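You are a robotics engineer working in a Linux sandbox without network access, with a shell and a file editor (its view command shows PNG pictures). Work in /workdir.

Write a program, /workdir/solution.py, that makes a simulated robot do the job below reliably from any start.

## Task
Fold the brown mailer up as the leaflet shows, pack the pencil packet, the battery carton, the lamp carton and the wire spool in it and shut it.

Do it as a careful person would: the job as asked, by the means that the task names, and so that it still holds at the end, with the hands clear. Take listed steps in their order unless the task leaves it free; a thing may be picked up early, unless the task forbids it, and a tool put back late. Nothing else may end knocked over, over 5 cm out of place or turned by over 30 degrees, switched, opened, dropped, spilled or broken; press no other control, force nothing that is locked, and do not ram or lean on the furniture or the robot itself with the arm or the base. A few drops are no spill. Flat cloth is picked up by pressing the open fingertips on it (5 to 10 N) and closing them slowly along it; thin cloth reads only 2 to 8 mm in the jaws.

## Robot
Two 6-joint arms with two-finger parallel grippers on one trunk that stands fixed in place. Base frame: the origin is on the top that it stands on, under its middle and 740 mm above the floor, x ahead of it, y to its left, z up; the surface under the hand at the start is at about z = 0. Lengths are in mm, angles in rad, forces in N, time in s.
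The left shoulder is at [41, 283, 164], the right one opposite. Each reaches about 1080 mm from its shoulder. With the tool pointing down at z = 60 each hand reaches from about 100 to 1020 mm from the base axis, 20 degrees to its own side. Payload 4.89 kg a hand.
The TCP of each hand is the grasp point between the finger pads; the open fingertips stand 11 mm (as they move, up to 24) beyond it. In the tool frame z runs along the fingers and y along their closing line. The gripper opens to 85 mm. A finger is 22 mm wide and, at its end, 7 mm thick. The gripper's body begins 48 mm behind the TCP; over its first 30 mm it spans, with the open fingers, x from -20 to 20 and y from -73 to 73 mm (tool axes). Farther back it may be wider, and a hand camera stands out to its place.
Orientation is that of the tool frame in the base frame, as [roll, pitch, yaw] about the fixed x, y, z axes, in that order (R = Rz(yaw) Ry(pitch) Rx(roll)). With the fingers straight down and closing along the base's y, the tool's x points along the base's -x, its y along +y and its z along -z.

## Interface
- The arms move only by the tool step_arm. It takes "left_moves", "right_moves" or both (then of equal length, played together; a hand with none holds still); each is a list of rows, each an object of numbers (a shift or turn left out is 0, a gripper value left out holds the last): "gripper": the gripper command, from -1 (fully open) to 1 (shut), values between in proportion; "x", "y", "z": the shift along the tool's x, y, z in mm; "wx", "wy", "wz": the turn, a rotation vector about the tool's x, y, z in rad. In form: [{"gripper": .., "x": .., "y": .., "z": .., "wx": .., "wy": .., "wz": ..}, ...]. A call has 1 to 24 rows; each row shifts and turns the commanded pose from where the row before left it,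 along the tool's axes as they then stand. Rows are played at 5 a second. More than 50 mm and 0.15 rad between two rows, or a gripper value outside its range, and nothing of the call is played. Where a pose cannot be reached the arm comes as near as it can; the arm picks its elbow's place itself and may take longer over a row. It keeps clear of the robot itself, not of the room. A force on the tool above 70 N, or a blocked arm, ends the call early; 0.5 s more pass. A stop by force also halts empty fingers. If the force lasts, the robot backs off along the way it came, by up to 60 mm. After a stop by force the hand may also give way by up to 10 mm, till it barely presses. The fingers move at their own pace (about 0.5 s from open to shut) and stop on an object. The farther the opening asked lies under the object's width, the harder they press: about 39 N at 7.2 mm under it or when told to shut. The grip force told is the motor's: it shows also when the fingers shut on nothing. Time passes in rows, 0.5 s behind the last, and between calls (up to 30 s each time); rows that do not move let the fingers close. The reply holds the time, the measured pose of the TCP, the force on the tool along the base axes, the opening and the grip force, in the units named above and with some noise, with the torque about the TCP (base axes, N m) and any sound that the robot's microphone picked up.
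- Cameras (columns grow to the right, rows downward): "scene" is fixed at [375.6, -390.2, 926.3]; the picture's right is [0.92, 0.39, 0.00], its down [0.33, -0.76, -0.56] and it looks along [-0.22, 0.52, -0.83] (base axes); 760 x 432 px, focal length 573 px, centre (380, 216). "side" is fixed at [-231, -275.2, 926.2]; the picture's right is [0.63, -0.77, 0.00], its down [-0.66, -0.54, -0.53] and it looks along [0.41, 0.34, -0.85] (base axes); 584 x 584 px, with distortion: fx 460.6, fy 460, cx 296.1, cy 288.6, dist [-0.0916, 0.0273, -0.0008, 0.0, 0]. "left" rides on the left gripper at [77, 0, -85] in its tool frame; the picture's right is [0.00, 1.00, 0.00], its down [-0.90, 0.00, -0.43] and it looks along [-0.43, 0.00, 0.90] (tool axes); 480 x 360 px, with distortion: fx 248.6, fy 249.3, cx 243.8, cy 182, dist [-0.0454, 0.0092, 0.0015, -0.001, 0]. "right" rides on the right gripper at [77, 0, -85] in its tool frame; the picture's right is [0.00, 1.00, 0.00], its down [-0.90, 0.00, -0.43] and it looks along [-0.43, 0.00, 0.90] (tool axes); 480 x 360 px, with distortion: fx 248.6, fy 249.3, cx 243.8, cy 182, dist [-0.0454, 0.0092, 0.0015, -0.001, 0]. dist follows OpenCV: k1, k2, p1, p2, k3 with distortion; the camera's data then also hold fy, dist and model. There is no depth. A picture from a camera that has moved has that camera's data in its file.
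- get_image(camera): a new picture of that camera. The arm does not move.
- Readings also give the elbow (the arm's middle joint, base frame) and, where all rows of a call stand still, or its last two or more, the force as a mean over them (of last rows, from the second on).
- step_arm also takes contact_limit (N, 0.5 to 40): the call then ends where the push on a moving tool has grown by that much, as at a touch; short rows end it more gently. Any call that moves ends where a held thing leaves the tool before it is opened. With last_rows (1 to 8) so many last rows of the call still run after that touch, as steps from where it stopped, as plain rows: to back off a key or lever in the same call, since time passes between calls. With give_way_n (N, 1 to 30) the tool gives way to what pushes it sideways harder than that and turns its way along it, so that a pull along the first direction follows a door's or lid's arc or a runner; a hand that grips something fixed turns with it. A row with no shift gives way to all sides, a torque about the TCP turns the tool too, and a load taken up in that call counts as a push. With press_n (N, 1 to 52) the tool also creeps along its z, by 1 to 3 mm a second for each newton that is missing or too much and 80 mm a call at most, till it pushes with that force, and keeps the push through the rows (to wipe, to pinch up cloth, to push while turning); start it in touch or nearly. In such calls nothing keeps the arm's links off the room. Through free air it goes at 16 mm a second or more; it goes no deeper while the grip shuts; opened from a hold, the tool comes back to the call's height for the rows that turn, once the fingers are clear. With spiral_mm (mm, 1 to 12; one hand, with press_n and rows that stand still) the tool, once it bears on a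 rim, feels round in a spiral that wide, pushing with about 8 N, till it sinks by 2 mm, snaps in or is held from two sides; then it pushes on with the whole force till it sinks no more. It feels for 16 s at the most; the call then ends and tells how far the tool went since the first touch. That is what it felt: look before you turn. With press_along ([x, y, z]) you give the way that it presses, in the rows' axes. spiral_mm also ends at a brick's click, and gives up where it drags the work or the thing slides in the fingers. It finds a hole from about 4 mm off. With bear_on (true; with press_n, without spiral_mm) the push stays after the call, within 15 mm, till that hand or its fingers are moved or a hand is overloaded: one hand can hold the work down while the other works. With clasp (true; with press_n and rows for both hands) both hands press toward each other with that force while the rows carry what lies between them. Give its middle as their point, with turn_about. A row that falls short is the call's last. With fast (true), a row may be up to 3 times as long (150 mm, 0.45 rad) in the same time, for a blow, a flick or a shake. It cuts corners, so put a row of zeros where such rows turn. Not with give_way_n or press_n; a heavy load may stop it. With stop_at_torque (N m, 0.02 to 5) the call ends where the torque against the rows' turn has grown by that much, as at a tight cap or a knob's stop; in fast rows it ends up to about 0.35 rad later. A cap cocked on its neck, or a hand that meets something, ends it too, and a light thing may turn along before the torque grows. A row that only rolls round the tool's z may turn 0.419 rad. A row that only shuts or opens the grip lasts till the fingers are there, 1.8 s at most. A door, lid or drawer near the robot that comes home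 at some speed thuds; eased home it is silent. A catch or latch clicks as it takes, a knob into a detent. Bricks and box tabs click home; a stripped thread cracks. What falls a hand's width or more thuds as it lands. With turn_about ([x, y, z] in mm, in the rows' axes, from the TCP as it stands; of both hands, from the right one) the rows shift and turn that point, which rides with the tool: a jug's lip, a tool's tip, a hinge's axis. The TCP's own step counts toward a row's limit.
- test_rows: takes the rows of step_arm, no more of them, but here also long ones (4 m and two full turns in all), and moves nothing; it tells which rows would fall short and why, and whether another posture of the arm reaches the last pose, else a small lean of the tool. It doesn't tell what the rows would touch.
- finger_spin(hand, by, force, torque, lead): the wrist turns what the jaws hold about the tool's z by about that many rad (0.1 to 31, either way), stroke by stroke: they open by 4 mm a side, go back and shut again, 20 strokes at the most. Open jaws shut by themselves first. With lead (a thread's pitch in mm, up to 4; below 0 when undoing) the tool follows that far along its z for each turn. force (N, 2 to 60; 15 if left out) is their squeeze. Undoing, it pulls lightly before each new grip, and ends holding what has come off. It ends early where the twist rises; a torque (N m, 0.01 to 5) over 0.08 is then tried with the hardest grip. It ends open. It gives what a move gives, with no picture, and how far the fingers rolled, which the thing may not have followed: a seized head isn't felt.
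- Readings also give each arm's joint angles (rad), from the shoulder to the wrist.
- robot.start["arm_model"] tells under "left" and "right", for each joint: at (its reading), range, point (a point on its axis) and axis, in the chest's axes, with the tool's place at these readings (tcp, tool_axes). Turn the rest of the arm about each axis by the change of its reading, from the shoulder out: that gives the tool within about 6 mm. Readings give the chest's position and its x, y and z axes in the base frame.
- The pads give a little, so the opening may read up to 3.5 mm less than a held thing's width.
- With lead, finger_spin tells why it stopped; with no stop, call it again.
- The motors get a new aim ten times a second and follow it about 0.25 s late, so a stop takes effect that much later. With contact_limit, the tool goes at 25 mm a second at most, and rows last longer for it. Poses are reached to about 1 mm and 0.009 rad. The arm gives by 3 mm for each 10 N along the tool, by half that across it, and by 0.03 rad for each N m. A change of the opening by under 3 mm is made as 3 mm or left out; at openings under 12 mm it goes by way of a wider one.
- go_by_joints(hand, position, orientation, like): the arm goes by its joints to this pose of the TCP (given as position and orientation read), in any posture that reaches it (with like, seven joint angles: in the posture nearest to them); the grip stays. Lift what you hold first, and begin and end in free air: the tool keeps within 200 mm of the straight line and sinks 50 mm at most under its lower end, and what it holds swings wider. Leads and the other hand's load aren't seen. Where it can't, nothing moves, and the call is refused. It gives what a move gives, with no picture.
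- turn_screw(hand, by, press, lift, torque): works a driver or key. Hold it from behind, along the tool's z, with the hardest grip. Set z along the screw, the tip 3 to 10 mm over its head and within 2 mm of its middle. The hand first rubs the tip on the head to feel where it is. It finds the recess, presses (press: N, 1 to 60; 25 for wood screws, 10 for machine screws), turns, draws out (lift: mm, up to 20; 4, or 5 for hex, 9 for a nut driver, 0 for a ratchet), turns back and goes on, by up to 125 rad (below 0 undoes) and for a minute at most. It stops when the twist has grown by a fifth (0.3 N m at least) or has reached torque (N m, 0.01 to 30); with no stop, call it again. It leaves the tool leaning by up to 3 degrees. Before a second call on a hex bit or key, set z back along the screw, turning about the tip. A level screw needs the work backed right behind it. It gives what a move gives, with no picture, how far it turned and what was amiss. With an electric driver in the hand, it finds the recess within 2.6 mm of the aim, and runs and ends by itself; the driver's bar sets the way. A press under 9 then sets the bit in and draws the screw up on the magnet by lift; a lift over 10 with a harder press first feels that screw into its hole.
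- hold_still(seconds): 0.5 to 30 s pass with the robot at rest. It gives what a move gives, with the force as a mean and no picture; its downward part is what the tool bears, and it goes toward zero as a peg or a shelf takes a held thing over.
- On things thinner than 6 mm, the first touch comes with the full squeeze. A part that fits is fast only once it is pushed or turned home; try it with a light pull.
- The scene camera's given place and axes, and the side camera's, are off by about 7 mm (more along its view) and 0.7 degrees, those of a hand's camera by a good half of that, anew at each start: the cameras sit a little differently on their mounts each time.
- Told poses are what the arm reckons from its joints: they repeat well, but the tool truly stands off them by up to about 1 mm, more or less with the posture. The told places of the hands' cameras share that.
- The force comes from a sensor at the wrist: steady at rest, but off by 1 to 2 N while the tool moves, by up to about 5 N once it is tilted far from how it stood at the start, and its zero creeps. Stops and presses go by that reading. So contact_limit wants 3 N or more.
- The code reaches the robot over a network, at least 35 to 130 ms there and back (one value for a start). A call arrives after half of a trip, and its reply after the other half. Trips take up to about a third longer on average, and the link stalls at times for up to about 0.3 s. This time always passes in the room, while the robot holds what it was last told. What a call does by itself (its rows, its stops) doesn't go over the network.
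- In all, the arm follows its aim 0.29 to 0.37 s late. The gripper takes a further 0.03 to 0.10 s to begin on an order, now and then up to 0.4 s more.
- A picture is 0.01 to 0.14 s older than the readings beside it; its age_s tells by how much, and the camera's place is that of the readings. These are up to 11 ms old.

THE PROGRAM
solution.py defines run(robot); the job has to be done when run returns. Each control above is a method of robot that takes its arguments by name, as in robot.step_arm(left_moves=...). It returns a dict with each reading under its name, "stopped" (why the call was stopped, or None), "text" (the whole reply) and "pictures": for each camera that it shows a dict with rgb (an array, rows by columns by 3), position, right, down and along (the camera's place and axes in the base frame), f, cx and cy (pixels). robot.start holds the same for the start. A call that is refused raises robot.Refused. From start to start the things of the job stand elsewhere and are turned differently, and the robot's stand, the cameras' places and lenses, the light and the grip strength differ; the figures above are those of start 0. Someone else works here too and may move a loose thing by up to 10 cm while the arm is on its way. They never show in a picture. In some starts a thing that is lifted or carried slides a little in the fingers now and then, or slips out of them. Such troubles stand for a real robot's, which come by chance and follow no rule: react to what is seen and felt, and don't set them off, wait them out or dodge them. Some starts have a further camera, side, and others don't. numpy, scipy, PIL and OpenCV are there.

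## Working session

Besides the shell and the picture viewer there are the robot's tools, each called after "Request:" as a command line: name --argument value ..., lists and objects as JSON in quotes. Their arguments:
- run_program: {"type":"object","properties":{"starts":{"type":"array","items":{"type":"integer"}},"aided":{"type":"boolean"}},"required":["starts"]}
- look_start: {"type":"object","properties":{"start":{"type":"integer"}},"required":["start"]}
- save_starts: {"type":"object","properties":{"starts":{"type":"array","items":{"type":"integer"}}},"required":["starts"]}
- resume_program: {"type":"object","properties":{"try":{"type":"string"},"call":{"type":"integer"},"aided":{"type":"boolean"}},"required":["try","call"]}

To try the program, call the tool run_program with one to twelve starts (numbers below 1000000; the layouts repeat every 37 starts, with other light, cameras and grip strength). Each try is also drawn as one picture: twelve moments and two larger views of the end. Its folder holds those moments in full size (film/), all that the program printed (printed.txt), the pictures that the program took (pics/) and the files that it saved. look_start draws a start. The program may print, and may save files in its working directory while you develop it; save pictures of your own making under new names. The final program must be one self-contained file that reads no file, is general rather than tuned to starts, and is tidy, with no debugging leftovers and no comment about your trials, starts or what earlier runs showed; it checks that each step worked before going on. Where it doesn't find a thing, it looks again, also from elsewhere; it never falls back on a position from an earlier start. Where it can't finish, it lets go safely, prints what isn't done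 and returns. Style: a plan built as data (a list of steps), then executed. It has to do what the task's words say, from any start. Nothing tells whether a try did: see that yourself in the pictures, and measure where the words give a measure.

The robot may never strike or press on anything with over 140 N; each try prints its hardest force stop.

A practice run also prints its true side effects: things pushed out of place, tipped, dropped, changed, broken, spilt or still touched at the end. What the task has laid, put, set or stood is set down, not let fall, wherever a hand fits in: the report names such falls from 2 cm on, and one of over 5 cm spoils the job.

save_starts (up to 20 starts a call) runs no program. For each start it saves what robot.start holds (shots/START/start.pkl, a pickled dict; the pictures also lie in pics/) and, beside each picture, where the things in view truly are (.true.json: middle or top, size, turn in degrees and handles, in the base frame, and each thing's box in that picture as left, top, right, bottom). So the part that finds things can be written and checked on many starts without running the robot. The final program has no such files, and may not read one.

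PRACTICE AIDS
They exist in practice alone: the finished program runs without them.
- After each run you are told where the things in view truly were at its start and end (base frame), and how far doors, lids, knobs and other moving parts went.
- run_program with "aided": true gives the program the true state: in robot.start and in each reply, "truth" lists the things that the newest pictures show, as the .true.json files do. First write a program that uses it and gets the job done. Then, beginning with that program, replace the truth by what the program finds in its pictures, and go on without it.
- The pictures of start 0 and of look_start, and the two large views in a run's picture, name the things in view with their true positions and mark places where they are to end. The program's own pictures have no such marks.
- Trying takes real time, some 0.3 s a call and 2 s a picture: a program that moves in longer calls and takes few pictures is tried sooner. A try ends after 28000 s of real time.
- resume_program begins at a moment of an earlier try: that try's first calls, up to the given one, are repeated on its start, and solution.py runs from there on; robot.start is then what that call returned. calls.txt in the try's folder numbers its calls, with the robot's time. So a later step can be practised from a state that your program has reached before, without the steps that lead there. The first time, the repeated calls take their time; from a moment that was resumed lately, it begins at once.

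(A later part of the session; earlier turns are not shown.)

```bash
cd /workdir; cat dev/steps.py
```

```text
# ---------------------------------------------------------------- folding

FINGER = 11.0           # half the width of a finger
FLAT_PLACE = Place(135, 192, -13)
BACK_PLACE = Place(170, 192, -14)
WALL_PLACE = Place(263, 194, -14)
PACK_PLACE = Place(245, 62, -18)
SHUT_PLACE = Place(270, 105, -6)
SIDE = {'left': 1, 'right': -1}


job_note = lambda text: None


def other(hand):
    return 'right' if hand == 'left' else 'left'


def by_edge(pose, side=1):
    """Shift a pose so that the fingertips' edge away from the camera (-1) or toward it (1) is at its point."""
    return np.r_[pose[:3] - side * FINGER * attitude(pose)[:, 0], pose[3:]]


def resting(pose):
    """Raise a leaning pose so that the lowest corner of the shut fingertips is at its height."""
    axes = attitude(pose)
    return raised(pose, pose[2] + FINGER * abs(axes[2, 0]) + 7.5 * abs(axes[2, 1]))


def rub_up(hands, hand, crease, length, yaw, force, first, top):
    """Lift a flat flap by rubbing a fingertip up its edge; crease.u points out along the flap.

    A first short stroke leaves the edge standing off the table, so that the finger has a safe hold for the
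    second. Gives how much farther out than expected the edge was felt."""
    def finger(out, z):
        return crease.at(FINGER + out, 0, z, yaw)

    def push():
        return (hands.force(hand) - zero)[:2] @ crease.axes[:, 0]

    hands.travel(80, **{hand: finger(length + 8, 20)})
    zero = hands.force(hand)
    shift, rest = 0.0, 0
    for _ in range(5):
        reach = length + shift + (5 if rest else 8)
        hands.move(step=8, **{hand: [finger(reach, hands.pose[hand][2]), finger(reach, 4), finger(reach, 1.5 if rest else -1)]})
        low = hands.measured(hand)[2]
        while push() < force - 1:
            reach -= min(2.0, (force - push()) / 4)
            if reach < length - 14:
                raise Trouble('the edge of the card was not felt')
            hands.move(step=3, **{hand: [finger(reach, low - 0.1)]})
        if not rest:
            shift = crease.local(hands.measured(hand))[0] - FINGER - length
        job_note('bite %.1f shift %.1f' % (length + shift - reach, shift))
        radius = (reach - shift) / unit(rest)[0]
        angles = np.arange(rest + 5, (top if rest else first) + 1, 5)
        hands.move(step=length / 10, **{hand: [finger(*radius * unit(a) + (shift, low - radius * unit(rest)[1])) for a in angles]})
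        job_note('rubbed')
        if push() < 1.5:
            force += 1
        elif rest:
            return shift
        else:
            rest = 5
    raise Trouble('the flap kept slipping off the finger')


def push_over(length, top):
    """(distance from the crease, height) of a fingertip that slips behind a lifted flap and pushes it over."""
    radius = 0.73 * length
    arc = [radius * unit(angle) + 1.5 * unit(angle - 90) + (0, 1.5) for angle in np.linspace(90, top, int(top - 80) // 10 + 1)]
    return [(0.33 * length, radius + 1), (0.13 * length, radius)] + arc


def slide_blank(job):
    """Draw the flat blank to where both hands reach its tuck flap, clear of the leaflet and the tray."""
    hands = job.hands
    for _ in range(5):
        box = job.box
        goal = np.array([357 - 0.4 * max(box.angle, 0) - 291 * unit(box.angle)[0], 200 - 0.6 * box.angle])
        shift = goal - box.xy
        if abs(shift[0]) < 9 and abs(shift[1]) < 16:
            return
        spots = [box.at(u, v, 20, 45 - box.angle) for u, v in ((160, -55), (160, 0), (160, 55), (192, -113), (192, 113), (205, 0))]
        start = min(spots, key=lambda spot: np.linalg.norm(spot[:2] + shift / 2 - (250, 100)))
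        hands.travel(120, right=start)
        start[2] = hands.press('right', 12)
        hands.move(step=15, right=[start + np.r_[shift * 1.2, np.zeros(5)]])
        hands.lift('right', 30)
        job.note('dragged %s' % shift.round())
        job.survey()
    raise Trouble('the blank could not be drawn into place')


def lift_flap(job):
    hands, box = job.hands, job.box
    v = np.clip(-20 - 1.2 * box.angle, -40, 10)
    hands.travel(60, right=resting(box.at(156, v, 30, 90, (-17, -20))))
    hands.press('right')
    box = job.box = box.shifted(rub_up(hands, 'left', box.shifted(237, v), 54, 0, 10, 25, 55), 0)
    job.note('flap lifted')
    crease = box.shifted(237 + FINGER, v)
    hands.move(step=12, left=[crease.at(d, np.interp(d, [-10, 30], [25, 0]), z) for d, z in push_over(54, 110)])
    job.note('flap pushed')
    hands.move(step=15, left=[crease.at(30, 25, 45), crease.at(30, 25, 75)])


def on_back(box, angle, reach, yaw, lean, gap=0.0, off=0.0):
    """Pose at a point so far from the back crease on the back wall or the lid, which stand at this angle."""
    u, z = (59.3, 1.5) + reach * unit(angle) + off * unit(angle - 90)
    return box.at(u, 35, z, yaw, (lean, 0), gap)


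def stand_back(job):
    """Take the blank by its tuck flap, draw it into place, and swing the lid and the back wall up as one."""
    hands, box = job.hands, job.box

    def holding(place, angle, gap=0.0, drawn=6):
        lean = np.interp(angle, [0, 50, 102], [0, 24, 30])
        return backed(on_back(place, angle, 177.7, -90, lean, gap), drawn)

    def draw(goal, angle, holder):
        hands.lift('right', 25)
        hands.move(step=15, left=[holding(job.box.toward(goal, share), angle) for share in np.linspace(0.2, 1, 5)],
                   right=np.linspace(hands.pose['right'], resting(holder), 6)[1:])
        job.box = goal
        hands.press('right', 30)
        job.note('placed')

    hands.travel(75, left=box.at(245, 35, 7, -90, gap=70))
    hands.move(step=4, left=[holding(box, 0, gap) for gap in (30, 18)])
    hands.grip('left', 1.5, 6)
    job.note('flap gripped')
    draw(FLAT_PLACE, 0, FLAT_PLACE.at(-30, -60, 25, 30))
    hands.move(step=15, left=[holding(FLAT_PLACE, angle) for angle in np.linspace(0, 102, 15)[1:]])
    job.note('stood')
    hands.move(step=15, left=[holding(FLAT_PLACE, angle) for angle in np.linspace(93, 50, 6)])
    job.note('back')
    draw(BACK_PLACE, 50, BACK_PLACE.at(-15, -45, 25, 20, (-17, 0)))
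    hands.set_gap('left', 24)
    hands.move(left=[holding(BACK_PLACE, 50, 24, 30), holding(BACK_PLACE, 56, 24, 70)])
    job.note('let go')


def push_back_wall(job):
    """Push the lid upright from behind, slide down it, and press the back wall over; the right hand stays the lid."""
    hands, box = job.hands, job.box

    def behind(angle, reach, lean, yaw=-150):
        along, normal = np.insert(unit(angle), 1, 0), np.insert(unit(angle - 90), 1, 0)
        return against(box, (59.3, 35, 1.5) + reach * along, normal, yaw, (lean, 0), 0)

    directions = np.cumsum([job.folds[name] for name in ('back wall', 'lid', 'tuck flap')])
    u, z = (59.3, 1.5) + sum(length * unit(angle) for length, angle in zip((63.1, 114.6, 54), directions))
    rising = [box.at(u + 26, 35, z - 24, -110, (-8, 0)), behind(58, 210, 2, -125), behind(74, 210, 20, -140), behind(88, 210, 32)]
    hands.move(left=[raised(rising[0], z + 30)])
    hands.move(step=20, left=rising)
    job.note('upright')
    hands.move(step=15, left=[behind(90, 50, 32)])
    job.note('slid down')
    way = [behind(angle, 50, 32) for angle in np.linspace(90, 166, 9)]
    hands.move(step=10, left=way)
    job.note('wall pushed')
    hands.move(step=12, left=way[-2::-1])
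    hands.move(step=12, left=[behind(78, 75, 34), behind(66, 120, 30), behind(62, 170, 18), behind(60, 225, 0), behind(62, 270, 0)])
    job.note('wall left')


def shove_box(job):
    """Push the box out to where both hands reach its walls, with the open fingers at the foot of the back wall."""
    hands, box = job.hands, job.box

    def pushing(place, u):
        return place.at(u, -12, 7, 0, (-6, 0), 70)

    hands.lift('right', 15)
    hands.move(right=[box.at(10, -40, 15, 0, (-6, 0), 30), pushing(box, 36)])
    hands.move(left=[TABLE.at(390, 210, 285, -90)])
    hands.move(step=15, right=[pushing(box.toward(WALL_PLACE, share), 47) for share in np.linspace(0, 1, 5)])
    box = job.box = WALL_PLACE
    hands.move(right=[pushing(box, 20)])
    hands.move(left=[TABLE.at(350, 320, 255, -60)])
    job.note('shoved')


def raise_front_wall(job):
    hands, box = job.hands, job.box
    hands.move(right=[box.at(-90, -110, 80, 90), box.at(-120, -90, 80, 180)])
    hands.travel(250, left=box.at(17, 13, 25, -12, (4, 10)))
    hands.press('left', 36, 8 * box.axes[:, 0])
    job.note('held')
    box = job.box = box.shifted(-rub_up(hands, 'right', box.shifted(-59, -55, 180), 60.5, 0, 13, 25, 55), 0)
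    way = []
    for d, z in push_over(60.5, 166):
        share = np.interp(d, [-10, 30], [1, 0])
        way.append(box.at(-59 - FINGER - d, -55 - 15 * share, z + 2 * share, 180, (0, -18 * share)))
    hands.move(step=10, right=way)
    job.note('wall pushed')
    hands.move(step=12, right=way[-2:1:-1])
    hands.move(step=3, right=[way[1], way[0]])
    hands.move(right=[way[0] + [-10, -20, 40, 0, 0, 0, 0]])
    job.note('wall left')


def hold_floor(job, hand):
    """Stand the shut fingers on the floor of the box, on their own side, and press."""
    hands = job.hands
    hands.travel(95, **{hand: job.box.at(2, 48 if hand == 'left' else -142, 25)})
    hands.press(hand, 30)


def backed(pose, distance):
    """The pose drawn back along the fingers."""
    return np.r_[pose[:3] - distance * attitude(pose)[:, 2], pose[3:]]


def against(box, point, normal, yaw, lean, overlap=30.0):
    """Pose of shut fingers that touch a panel at a point; normal points from the panel to them."""
    pose = box.at(*point, yaw, lean)
    normal = np.r_[box.axes @ normal[:2], normal[2]]
    x, y, z = attitude(pose).T @ normal
    pose[:3] += normal * (1.5 + FINGER * abs(x) + 7.5 * abs(y) + overlap * max(z, 0))
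    return pose


# The yaw and the lean (along u, outward) of the hand that folds an ear: as it starts, and from half way on.
EAR_ATTITUDES = {('right', -1): ((90, 0, 5), (0, 0, 14)), ('right', 1): ((90, -10, 28), (0, 0, 12)),
                 ('left', -1): ((0, 25, 0), (0, 18, 4)), ('left', 1): ((90, -12, 28), (0, 0, 4))}


def fold_ear(job, hand, end):
    """Push an ear round its upright crease till it nearly lies on its wall; end is -1 in front, 1 at the back."""
    hands, box, side = job.hands, job.box, SIDE[hand]
    first, last = np.array(EAR_ATTITUDES[hand, end]) * (-side, 1, side)
    up, inward, out = np.array([[end * 0.34, 0, 0.94], [-end * 0.94, 0, 0.34], [0, side, 0]])

    def finger(angle):
        along, normal = unit(angle) @ [out, inward], unit(angle - 90) @ [out, inward]
        point = (end * 59, side * 94.5, 1.5) + np.interp(angle, [0, 60, 100, 140], [40, 24, 16, 9]) * up + 42 * along
        yaw, *lean = first + np.interp(angle, [10, 80], [0, 1]) * (last - first)
        return against(box, point, normal, yaw, lean, 16)

    start = finger(-26)
    hands.lift(hand, 110)
    hands.travel(110, **{hand: backed(start, 70) if end > 0 else start})
    hands.move(step=15, **{hand: [start] + [finger(angle) for angle in np.linspace(-5, 162, 11)]})
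    job.note('ear pushed')
    hands.move(step=15, **{hand: [finger(angle) for angle in (145, 128, 110, 90, 68)] + [backed(finger(60), 80)]})
    job.note('ear left')


def rolling(box, side, outer, inner, reach, lean, gap=None, yaw=0):
    """Pose with the inner fingertip on the inner wall, so far from its crease, for these directions of both walls."""
    point = 62.8 * unit(outer) + 7.5 * unit(outer + 12) + reach * unit(inner) + 1.5 * unit(inner - 90) + (0, 1.5)
    point += np.interp(inner, [140, 165], [np.interp(yaw, [0, 45], [7.5, FINGER]), 0]) * unit(-lean)
    gap = (1.5 - point[0]) / unit(lean)[0] if gap is None else gap
    d, z = point + gap / 2 * unit(-lean)
    return box.at(0, side * (98.2 + d), z, -side * yaw, (0, side * lean), gap)


def raise_side(job, hand):
    hands, box, side = job.hands, job.box, SIDE[hand]
    shift = rub_up(hands, hand, box.shifted(0, side * 168.5, side * 90), 60, -180 * side, 8, 40, 50)
    box = job.box = box.shifted(0, side * shift)
    job.note('side lifted %.1f' % shift)
    way = [(0, 56, 47, 14, 0, 90), (0, 60, 42, 22, 0, 90), (0, 64, 36, 28, 0, 90), (0, 68, 26, 28, 0, 90), (15, 83, 25, 28, 0, 90), (30, 98, 24, 28, 0, 90),
           (42, 110, 24, 28, 0, 45), (55, 121, 24, 28, 0), (70, 138, 29, 28, 40), (82, 154, 33, 28, 42), (90, 170, 33, 27), (90, 190, 34, 20)]
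    for point in way:
        hands.move(step=10, **{hand: [rolling(box, side, *point)]}); job.note(str(point))


def square_walls(job):
    """Draw the two left ears together with the open fingertips, which stands both walls upright, and bear on them."""
    hands, box = job.hands, job.box

    def tips(gap, clear):
        return box.at(0, 96, np.interp(gap, [10, 23, 46, 67, 85], [49.5, 53.5, 61, 65, 67]) + clear, -90, (0, -8), gap)

    hands.move(left=[raised(hands.pose['left'], 90), tips(OPEN, 25)])
    hands.move(step=5, left=[tips(OPEN, 5), tips(OPEN, -5)])
    job.note('landed')
    for gaps in np.split(np.linspace(81, 13, 18), 3):
        hands.move(left=[tips(gap, -5) for gap in gaps])
        job.note('drawn')
    hands.pressing.add('left')


def sink_side(job, hand):
    """Swing the inner wall down and squeeze it near the floor, so that its tabs slide to their slots."""
    hands, box, side = job.hands, job.box, SIDE[hand]
    for point in ((205, 40, 14), (218, 45, 8), (230, 49, 3), (240, 52, 0)):
        hands.move(step=10, **{hand: [rolling(box, side, 90, *point)]}); job.note(str(point))
    for gap in (31, 26, 21, 17, 13, 6):
        hands.move(step=10, **{hand: [box.at(0, side * (99.7 - max(gap, 10.5) / 2), 15, gap=gap)]}); job.note(str(gap))


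def click_side(job, hand):
    hands, box, side = job.hands, job.box, SIDE[hand]
    hands.move(**{hand: [box.at(0, side * 94.5, 15, gap=24)]})
    hands.lift(hand, 80)
    hands.move(**{hand: [box.at(0, side * 87, 80)]})
    hands.move(step=3, **{hand: [box.at(0, side * 87, 55)]})
    job.note('pressed')
    hands.lift(hand, 80)


def carry_box(job, place):
    hands, box = job.hands, job.box
    hands.move(right=[box.at(0, -94.5, 80, gap=36)])
    hands.move(step=20, right=[box.at(0, -94.5, 32, gap=36)])
    hands.grip('right', 6, 13)
    job.note('gripped')
    hands.move(step=15, right=[box.toward(place, share).at(0, -94.5, 32.5) for share in np.linspace(0, 1, 5)])
    job.box = place
    hands.move(step=3, right=[place.at(0, -94.5, 25)])
    hands.pressing.add('right')
    job.note('moved')


def flatten_ear(job, end):
    """Press a left ear flat on its upright wall, so that it springs back no farther than square."""
    hands, box = job.hands, job.box

    def finger(angle):
        axes = np.array([[0, 1, 0], [-end, 0, 0]])
        point = (end * 59, 94.5, 24) + 42 * unit(angle) @ axes
        return against(box, point, unit(angle - 90) @ axes, 0, (-18 * end, 4), 0)

    hands.travel(90, left=finger(48))
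    hands.move(step=15, left=[finger(angle) for angle in np.linspace(60, 176, 8)])
    job.note('ear pushed')
    hands.move(step=15, left=[finger(angle) for angle in (150, 128, 110, 90, 68)] + [raised(finger(60), 90)])
    job.note('ear left')


ITEMS = {'pencil packet': (94, 32, 17), 'lamp carton': (60, 36, 18), 'battery carton': (53, 30, 19), 'wire spool': (40, 40, 19)}


def pack(job, name, u, v, tilt, more=0, turned=0):
    hands, box = job.hands, job.box
    width = ITEMS[name][1]
    item = job.find(name)

    def holding(place, z, gap=0.0):
        return resting(place.at(0, 0, z, 0, (-tilt - more * (place is item), 0), gap))

    hands.travel(110, left=holding(item, 60, width + 12))
    item = job.find(name)
    hands.move(left=[holding(item, 60, width + 12)])
    hands.move(step=15, left=[holding(item, 8, width + 12)])
    hands.grip('left', width - 4, width + 3)
    job.note('gripped ' + name)
    hands.carrying = True
    hands.lift('left', 110)
    hands.move(left=[holding(box.shifted(-60, v - 40), 110), holding(box.shifted(u, v, turned), 85)])
    job.shot('left', 'held'); job.note('over')
    hands.move(step=20, left=[holding(box.shifted(u, v, turned), 14)])
    hands.move(step=3, touch=4, left=[holding(box.shifted(u, v, turned), 3)])
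    job.note('down %.1f' % hands.pose['left'][2])
    hands.carrying = False
    hands.move(left=[np.r_[hands.pose['left'][:6], width + 9]])
    hands.lift('left', 90)
    job.shot('left', 'laid')
    hands.move(left=[TABLE.at(150, -90, 150, -70, gap=OPEN)])


def spread(job):
    """Push the two packed things apart with the backs of the fingers."""
    hands, box = job.hands, job.box

    def between(z, gap):
        return box.at(14, -1, z, 0, (-7, 0), gap)

    hands.move(left=[between(90, 0)])
    hands.move(step=15, left=[between(14, 0)])
    hands.move(left=[between(14, gap) for gap in (20, 40, 64)])
    job.note('spread')
    hands.move(left=[between(14, 50)])
    hands.lift('left', 90)


HINGE = np.array([61.0, 64.6])      # the lid's crease on the upright back wall
LID = 114.6


def hold_lid(job, hand):
    """Slip the fingers down over the tuck flap and take the lid by its end, upright."""
    hands, box, side = job.hands, job.box, SIDE[hand]

    def over(u, z, gap):
        return box.at(u, side * 58, z, -90 * side, (0, 8 * side), gap)

    top = HINGE[1] + LID
    hands.travel(top + 70, **{hand: over(82, top + 70, OPEN)})
    hands.move(step=15, **{hand: [over(82, top + 25, OPEN)]})
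    hands.move(step=5, **{hand: [over(72, top + 20, 45), over(HINGE[0], top + 15, 16)]})
    hands.move(step=6, **{hand: [over(HINGE[0], top - 11, 16)]})
    hands.grip(hand, 1.5, 6)
    hands.move(step=2, **{hand: [over(HINGE[0], top - 14, 0)]})
    job.note('lid held')


def fold_wing(job, hand):
    """Push a wing of the upright lid round its crease and press it flat on the lid."""
    hands, box, side = job.hands, job.box, SIDE[hand]
    axes = np.array([[0, side, 0], [-1, 0, 0]])

    def finger(angle):
        point = (HINGE[0], side * 87, HINGE[1] + 68) + 41 * unit(angle) @ axes
        lean = (np.interp(angle, [30, 120], [0, -18]), side * np.interp(angle, [60, 150], [20, 12]))
        return against(box, point, unit(angle - 90) @ axes, 0, lean, 18)

    hands.travel(190, **{hand: finger(-28)})
    hands.move(step=15, **{hand: [finger(angle) for angle in np.linspace(-8, 178, 12)]})
    job.note('wing pushed')
    hands.move(step=15, **{hand: [finger(angle) for angle in (150, 128, 110, 90, 72)] + [box.at(45, side * 135, 150, 0, (0, side * 8))]})
    hands.move(**{hand: [box.at(62, side * 120, 215), box.at(70, side * 105, 250)]})
    job.note('wing left')


def leave_lid(job, hand):
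    hands = job.hands
    hands.move(**{hand: [np.r_[hands.pose[hand][:6], 50]]})
    hands.lift(hand, 250)


def flap_point(lid, flap, reach):
    """(u, z) of a point on the tuck flap, for these directions of the lid and the flap."""
    return HINGE + LID * unit(lid) + reach * unit(flap)


def steady_box(job):
    """Bear on the outer edge of the left wall, clear of the lid's way."""
    hands, box = job.hands, job.box
    hands.travel(110, left=box.at(-10, 102, 80, -90, (0, 24)))
    hands.move(step=3, left=[box.at(-10, 102, 58, -90, (0, 24))])
    hands.pressing.add('left')
    job.note('steadied')


def bend_flap(job):
    """With the right fingers on the tuck flap alone, tip the lid back and the flap forward."""
    hands, box = job.hands, job.box

    def holding(lid, flap, gap=0.0, reach=26):
        u, z = flap_point(lid, flap, reach)
        return box.at(u, -40, z, 90, (90 - flap, 0), gap)

    hands.move(right=[np.r_[hands.pose['right'][:6], 16]])
    hands.move(step=10, right=[holding(90, 90, 16)])
    hands.grip('right', 1.5, 6)
    job.note('flap held')
    steady_box(job)
    hands.move(step=14, right=[holding(90 - 62 * share, 90 + 56 * share) for share in np.linspace(0.125, 1, 8)])
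    job.note('flap bent')
    hands.move(step=14, right=[holding(lid, flap) for lid, flap in ((45, 140), (60, 135), (75, 135))])
    hands.move(right=[holding(75, 135, 40)])
    hands.move(right=[holding(75, 135, 40, 85)])
    job.note('flap left')


def closing(box, lid, bend, reach, lean):
    """Pose with one fingertip on the outside of the bent tuck flap and the other behind or on the lid."""
    point = flap_point(lid, lid + bend, reach) + 1.5 * unit(lid + bend - 90)
    across = unit(-lean)
    slope = across @ unit(lid - 90)
    gap = min(62.0, (1.5 - (point - HINGE) @ unit(lid - 90)) / max(slope, 0.01))
    u, z = point + gap / 2 * across
    return box.at(u, -25, z, 90, (lean, 0), gap)


def shut_lid(job):
    hands, box = job.hands, job.box
    way = [(62, 50, 40, 10), (80, 60, 40, 10), (95, 66, 40, 10), (108, 76, 40, 8), (118, 90, 39, 4), (126, 102, 37, -2), (135, 110, 35, -8), (145, 112, 33, -14), (153, 112, 31, -18), (159, 111, 29, -20)]
    first = closing(box, *way[0]) + np.r_[box.axes @ (28, 0), np.zeros(5)]
    hands.travel(255, right=first)
    for point in way:
        hands.move(step=10, right=[closing(box, *point)]); job.note(str(point))


def seat_lid(job):
    """Press the lid home with the rear fingertip, then with the shut fingers behind its front edge."""
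    hands, box = job.hands, job.box

    def on_lid(lid, along, lean, gap):
        u, z = HINGE + along * unit(lid) + 1.5 * unit(lid - 90) - gap / 2 * unit(-lean)
        return box.at(u, -25, z, 90, (lean, 0), gap)

    for point in ((162, 78, -20, 46), (165, 80, -14, 52), (170, 84, -7, 58), (175, 88, 0, 62), (178, 88, 0, 62), (181, 88, 0, 62)):
        hands.move(step=8, right=[on_lid(*point)]); job.note(str(point))
    hands.lift('right', 90)
    job.note('off')


PARK = {'left': TABLE.at(400, 400, 288), 'right': TABLE.at(400, -120, 288)}
VIEWS = {'left': [TABLE.at(230, 200, 280, 0, (15, 0), OPEN), TABLE.at(230, 110, 260, -90, gap=OPEN), TABLE.at(250, 170, 250, -165, (-10, 0), OPEN)],
         'right': [TABLE.at(240, 130, 250, 170, (-10, 0), OPEN), TABLE.at(230, 190, 260, 90, gap=OPEN), TABLE.at(215, 150, 280, 0, (15, 0), OPEN)]}


def come_out(job):
    """Bring the hands over the leaflet and out from under the shelf."""
    hands = job.hands
    hands.move(**{hand: [raised(hands.pose[hand], 288)] for hand in HANDS})
    hands.move(left=[TABLE.at(400, 260, 288)], right=[PARK['right']])
    hands.try_grip()


def calibrate(job):
    hands = job.hands
    for hand in HANDS:
        for view in VIEWS[hand]:
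            hands.move(**{hand: [view]})
            job.shot(hand, 'cal')
        if hand == 'left':
            hands.move(left=[TABLE.at(340, 260, 288, -60), PARK['left']])


def whole(job, first=0):
    hands = job.hands

    def front():
        job.look('right', 'back'); raise_front_wall(job); job.look('right', 'front')

    def right_ears():
        hold_floor(job, 'left'); fold_ear(job, 'right', -1); fold_ear(job, 'right', 1); job.look('right', 'rears')

    def left_ears():
        hands.travel(120, left=job.box.at(0, 90, 120)); hold_floor(job, 'right'); job.look('left', 'rears'); fold_ear(job, 'left', -1); fold_ear(job, 'left', 1); job.look('left', 'ears')

    def right_side():
        hands.lift('right', 60); hold_floor(job, 'left'); job.look('right', 'ears'); raise_side(job, 'right'); square_walls(job); sink_side(job, 'right'); hands.lift('left', 100); click_side(job, 'right'); job.look('left', 'right')

    def carry():
        carry_box(job, PACK_PLACE); job.look('left', 'carried'); flatten_ear(job, -1); flatten_ear(job, 1); job.look('left', 'flat')

    def left_side():
        raise_side(job, 'left'); sink_side(job, 'left'); click_side(job, 'left'); job.look('left', 'tray')

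    def ready():
        box = job.box
        hands.move(left=[TABLE.at(330, 330, 200, -45)])
        hands.move(step=3, right=[raised(hands.pose['right'], 32.5)])
        hands.move(step=15, right=[box.toward(SHUT_PLACE, s).at(0, -94.5, 32.5) for s in (.25, .5, .75, 1)])
        hands.move(right=[np.r_[hands.pose['right'][:6], 24]]); hands.lift('right', 90); box = job.box = SHUT_PLACE
        hands.move(right=[box.at(0, -180, 130), TABLE.at(360, -130, 230, -60), TABLE.at(440, -50, 290, -60)])
        job.look('left', 'ready'); hands.move(left=[job.box.at(-80, 0, 130)])

    def packing():
        pack(job, 'pencil packet', 8, 31, 0); pack(job, 'battery carton', 24, -33, 9); spread(job); job.items()
        pack(job, 'lamp carton', 25, 7, 9); pack(job, 'wire spool', -20, -27, -14, -6, 8); job.look('left', 'packed'); job.items()
        hands.move(left=[job.box.at(0, 150, 250, -45)], right=[job.box.at(90, -170, 220, 0)])

    def wings():
        hold_lid(job, 'left'); fold_wing(job, 'right'); leave_lid(job, 'left'); hands.move(left=[job.box.at(60, 170, 250, 0)]); job.look('left', 'wing')
        hands.move(left=[job.box.at(70, 170, 200, 0)]); hold_lid(job, 'right'); fold_wing(job, 'left'); hands.move(left=[job.box.at(40, 170, 220, 0)]); job.look('left', 'wings'); job.items()

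    def shut():
        bend_flap(job); shut_lid(job); seat_lid(job); box = job.box
        hands.move(right=[box.at(-42, -25, 80, 90)]); hands.move(step=3, right=[box.at(-42, -25, 60.5, 90)]); job.note('pressed'); hands.lift('right', 100)
        hands.lift('left', 100); hands.move(right=[box.at(60, -150, 150, 0)]); job.look('left', 'shut')

    plan = [('start', lambda: (come_out(job), calibrate(job))), ('slide', lambda: slide_blank(job)), ('flap', lambda: lift_flap(job)), ('lid', lambda: stand_back(job)), ('back', lambda: (job.look_from('left', TABLE.at(345, 205, 262, -90), 'plate'), push_back_wall(job))), ('shove', lambda: shove_box(job)),
            ('front', front), ('rears', right_ears), ('ears', left_ears), ('right', right_side), ('carry', carry), ('left', left_side), ('ready', ready), ('packed', packing), ('wings', wings), ('shut', shut)]
    names = [n for n, _ in plan]
    for name, step in plan[names.index(first) + 1 if first else 0:]:
        step(); job.note('== ' + name); job.check(name)
```

```bash
cd /workdir; cat dev/devjob.py; cat dev/mk; cat dev/T
```

```text
np.set_printoptions(suppress=True, linewidth=200)


class Counter:
    def __init__(self, robot): self._r = robot; self.calls = 0; self.start = robot.start; self.Refused = robot.Refused
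    def __getattr__(self, name):
        f = getattr(self._r, name)
        def call(*a, **k):
            self.calls += name != 'report'
            return f(*a, **k)
        return call


class DevJob:
    hide = False
    def check(self, name):
        st = dict(calls=self.robot.calls, pose={h: p.tolist() for h, p in self.hands.pose.items()}, box=[*self.box.xy.tolist(), self.box.angle], strength=self.hands.strength)
        if self.out: open(name + '.state', 'w').write(repr(st)); self.log('CHECK', name, 'call', self.robot.calls)
    def resume(self, st):
        self.robot.calls = st['calls']; self.hands.pose = {h: np.array(p) for h, p in st['pose'].items()}; self.box = Place(*st['box']); self.hands.strength = st.get('strength', dict(left=17, right=17))
    def __init__(self, robot, out=None):
        robot = Counter(robot); globals()['job_note'] = self.note
        self.robot = robot; self.hands = Hands(robot); self.out = out; self.box = None; self.marks = []; self.folds = {'back wall': 0, 'lid': 0, 'tuck flap': 0}
        self.verbose = False; inner = self.hands.move
        def move(*a, **k):
            before = {t['name']: t for t in self.hands.reading.get('truth', [])}
            try: return inner(*a, **k)
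            finally:
                for t in self.hands.reading.get('truth', []):
                    b = before.get(t['name'])
                    if b and (t['name'] in ITEMS and not self.hands.carrying or t['name'] in ('brown mailer', 'goods tray', 'mailer leaflet')) and np.linalg.norm(np.subtract(t['centre'], b['centre'])) > 12 and min(self.hands.pose[h][2] for h in k if h in HANDS) > 34:
                        self.log('JUMP', self.robot.calls, t['name'], b['centre'], b['yaw'], t['centre'], t['yaw'], {h: self.hands.pose[h][:3].round() for h in k if h in HANDS})
                if self.verbose:
                    H = self.hands
                    self.note('   ' + ' '.join('%s%s%s w%.1f' % (h[0], np.round(H.pose[h][:3], 1), np.round(H.measured(h)[:3] - H.pose[h][:3], 1), H.opening(h)) for h in HANDS if h in k or np.linalg.norm(H.force(h)) > 4) + ' ' + (H.reading['stopped'] or '')[:self.verbose])
        self.hands.move = move
    def log(self, *a):
        print(*a, file=self.out, flush=True)
    def true_box(self):
        t = [t for t in self.hands.reading['truth'] if t['name'] == 'brown mailer'][0]
        return Place(*t['centre'][:2], wrap(t['yaw'] + 90))
    def find(self, name):
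        if self.hands.pose['left'][1] > -60: self.hands.move(left=[TABLE.at(150, -90, 150, -70, gap=OPEN)])
        T = [t for t in self.shot('left', 'item')['truth'] if t['name'] == name] or [t for t in self.pic('side')['truth'] if t['name'] == name]
        t = T[0]
        return Place(*t['centre'][:2], -90 + wrap(t['yaw'] + 90, 180) if 'spool' not in name else 20)
    def shot(self, hand, tag):
        r = self.pic(hand, '%03d_%s_%s' % (self.robot.calls, hand[0], tag) if self.out else None)
        self.truth_of(r)
        return r
    def truth_of(self, r):
        if any(t['name'] == 'brown mailer' for t in r['truth']): self.box = self.true_box()
        self.folds.update({t['name'][13:]: t['now'] for t in r['truth'] if 'now' in t})
    def look_from(self, hand, pose, tag):
        self.hands.move(**{hand: [pose]}); self.shot(hand, tag); self.note('look ' + tag)
    def survey(self):
        self.hands.move(right=[VIEWS['right'][-1]]); self.shot('right', 'survey')
    def look(self, hand, tag):
        self.hands.travel(110, **{hand: self.box.at(8, SIDE[hand] * 145, 170, 0, (4, 0))})
        was = self.box; self.shot(hand, tag); self.note('look %s off %s %.0f' % (tag, np.round(was.local(self.box.xy)), self.box.angle - was.angle))
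    def items(self):
        self.log('   ', *['%s%s z%d a%d' % (t['name'][:3], np.round(self.true_box().local(t['centre'])).astype(int), t['centre'][2], round(wrap(t['yaw'] - self.box.angle, 180))) for t in sorted(self.hands.reading['truth'], key=lambda t: t['name']) if t['name'] in ITEMS])
    def note(self, text=''):
        r = self.hands.reading; T = {t['name']: t for t in r.get('truth', [])}; m = T.get('brown mailer'); self.marks.append(r['clock'])
        ang = ' '.join('%s=%.0f' % (''.join(w[0] for w in n.split()[2:]), t['now']) for n, t in T.items() if 'now' in t and 'mailer' in n and abs(t['now']) > 0.5 and not (self.hide and ('wall' in n or 'ear' in n) and abs(t['now'] - 90) < 6.5))
        where = '(%.0f %.0f %.0f|%.0f t%.0f)' % (*m['centre'], wrap(m['yaw'] + 90), m.get('tilt', 0)) if m else ''
        f = ' '.join('%s%s' % (h[0].upper(), np.round(self.hands.force(h)).astype(int)) + ('w%.1f/%.0f' % (self.hands.opening(h), r[h + '_finger_force']) if 1 < self.hands.opening(h) and r[h + '_finger_force'] > 3 else '') for h in HANDS)
        snd = [l for l in self.hands.heard.split('\n') if any(w in l.lower() for w in ('sound', 'click', 'heard', 'thud'))]; self.hands.heard = ''
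        self.log('%.1f' % r['clock'], text, where, ang, f, snd or '', self.robot.report() if self.out is None else '')
    def pic(self, cam, name=None):
        import pickle
        r = self.robot.get_image(camera=cam)
        if name:
            pickle.dump(dict(r, pose=dict(self.hands.pose), reading={k: v for k, v in self.hands.reading.items() if k not in ('pictures', 'truth')}, guess=self.box and (*self.box.xy, self.box.angle)), open(name + '.pkl', 'wb'))
        if 'truth' in r: self.hands.reading['truth'] = r['truth']
        return r
#!/bin/bash
# usage: mk [run-number state-name] < body of run()
cd /workdir/dev; { cat motion.py steps.py devjob.py; echo; echo; echo 'def run(robot):'; echo "    job = DevJob(robot, open('log.txt', 'w')); hands = job.hands"
if [ -n "$1" ]; then echo "    job.resume($(cat ../runs/$1*/$2.state))"; fi
echo '    try:'; sed 's/^/        /'; echo '    except Trouble as e:'; echo "        job.log('TROUBLE', e, [l[:260] for l in hands.reading['text'].split('\\n') if not l.startswith(('left_','right_','chest','clock'))][:3]); job.note('trouble')"; } > ../solution.py
#!/bin/bash
# T [n] : compact log of the newest run(s)
for d in /workdir/runs/$(ls /workdir/runs | tail -1 | cut -c1-3)*; do echo "== $(basename $d)"; grep -v "CHECK\|==" $d/log.txt | grep "${2:-.}" | tail -${1:-30} | sed 's/  */ /g; s/ t0)/)/; s/\[ /[/g' | cut -c1-${3:-170}; done
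```

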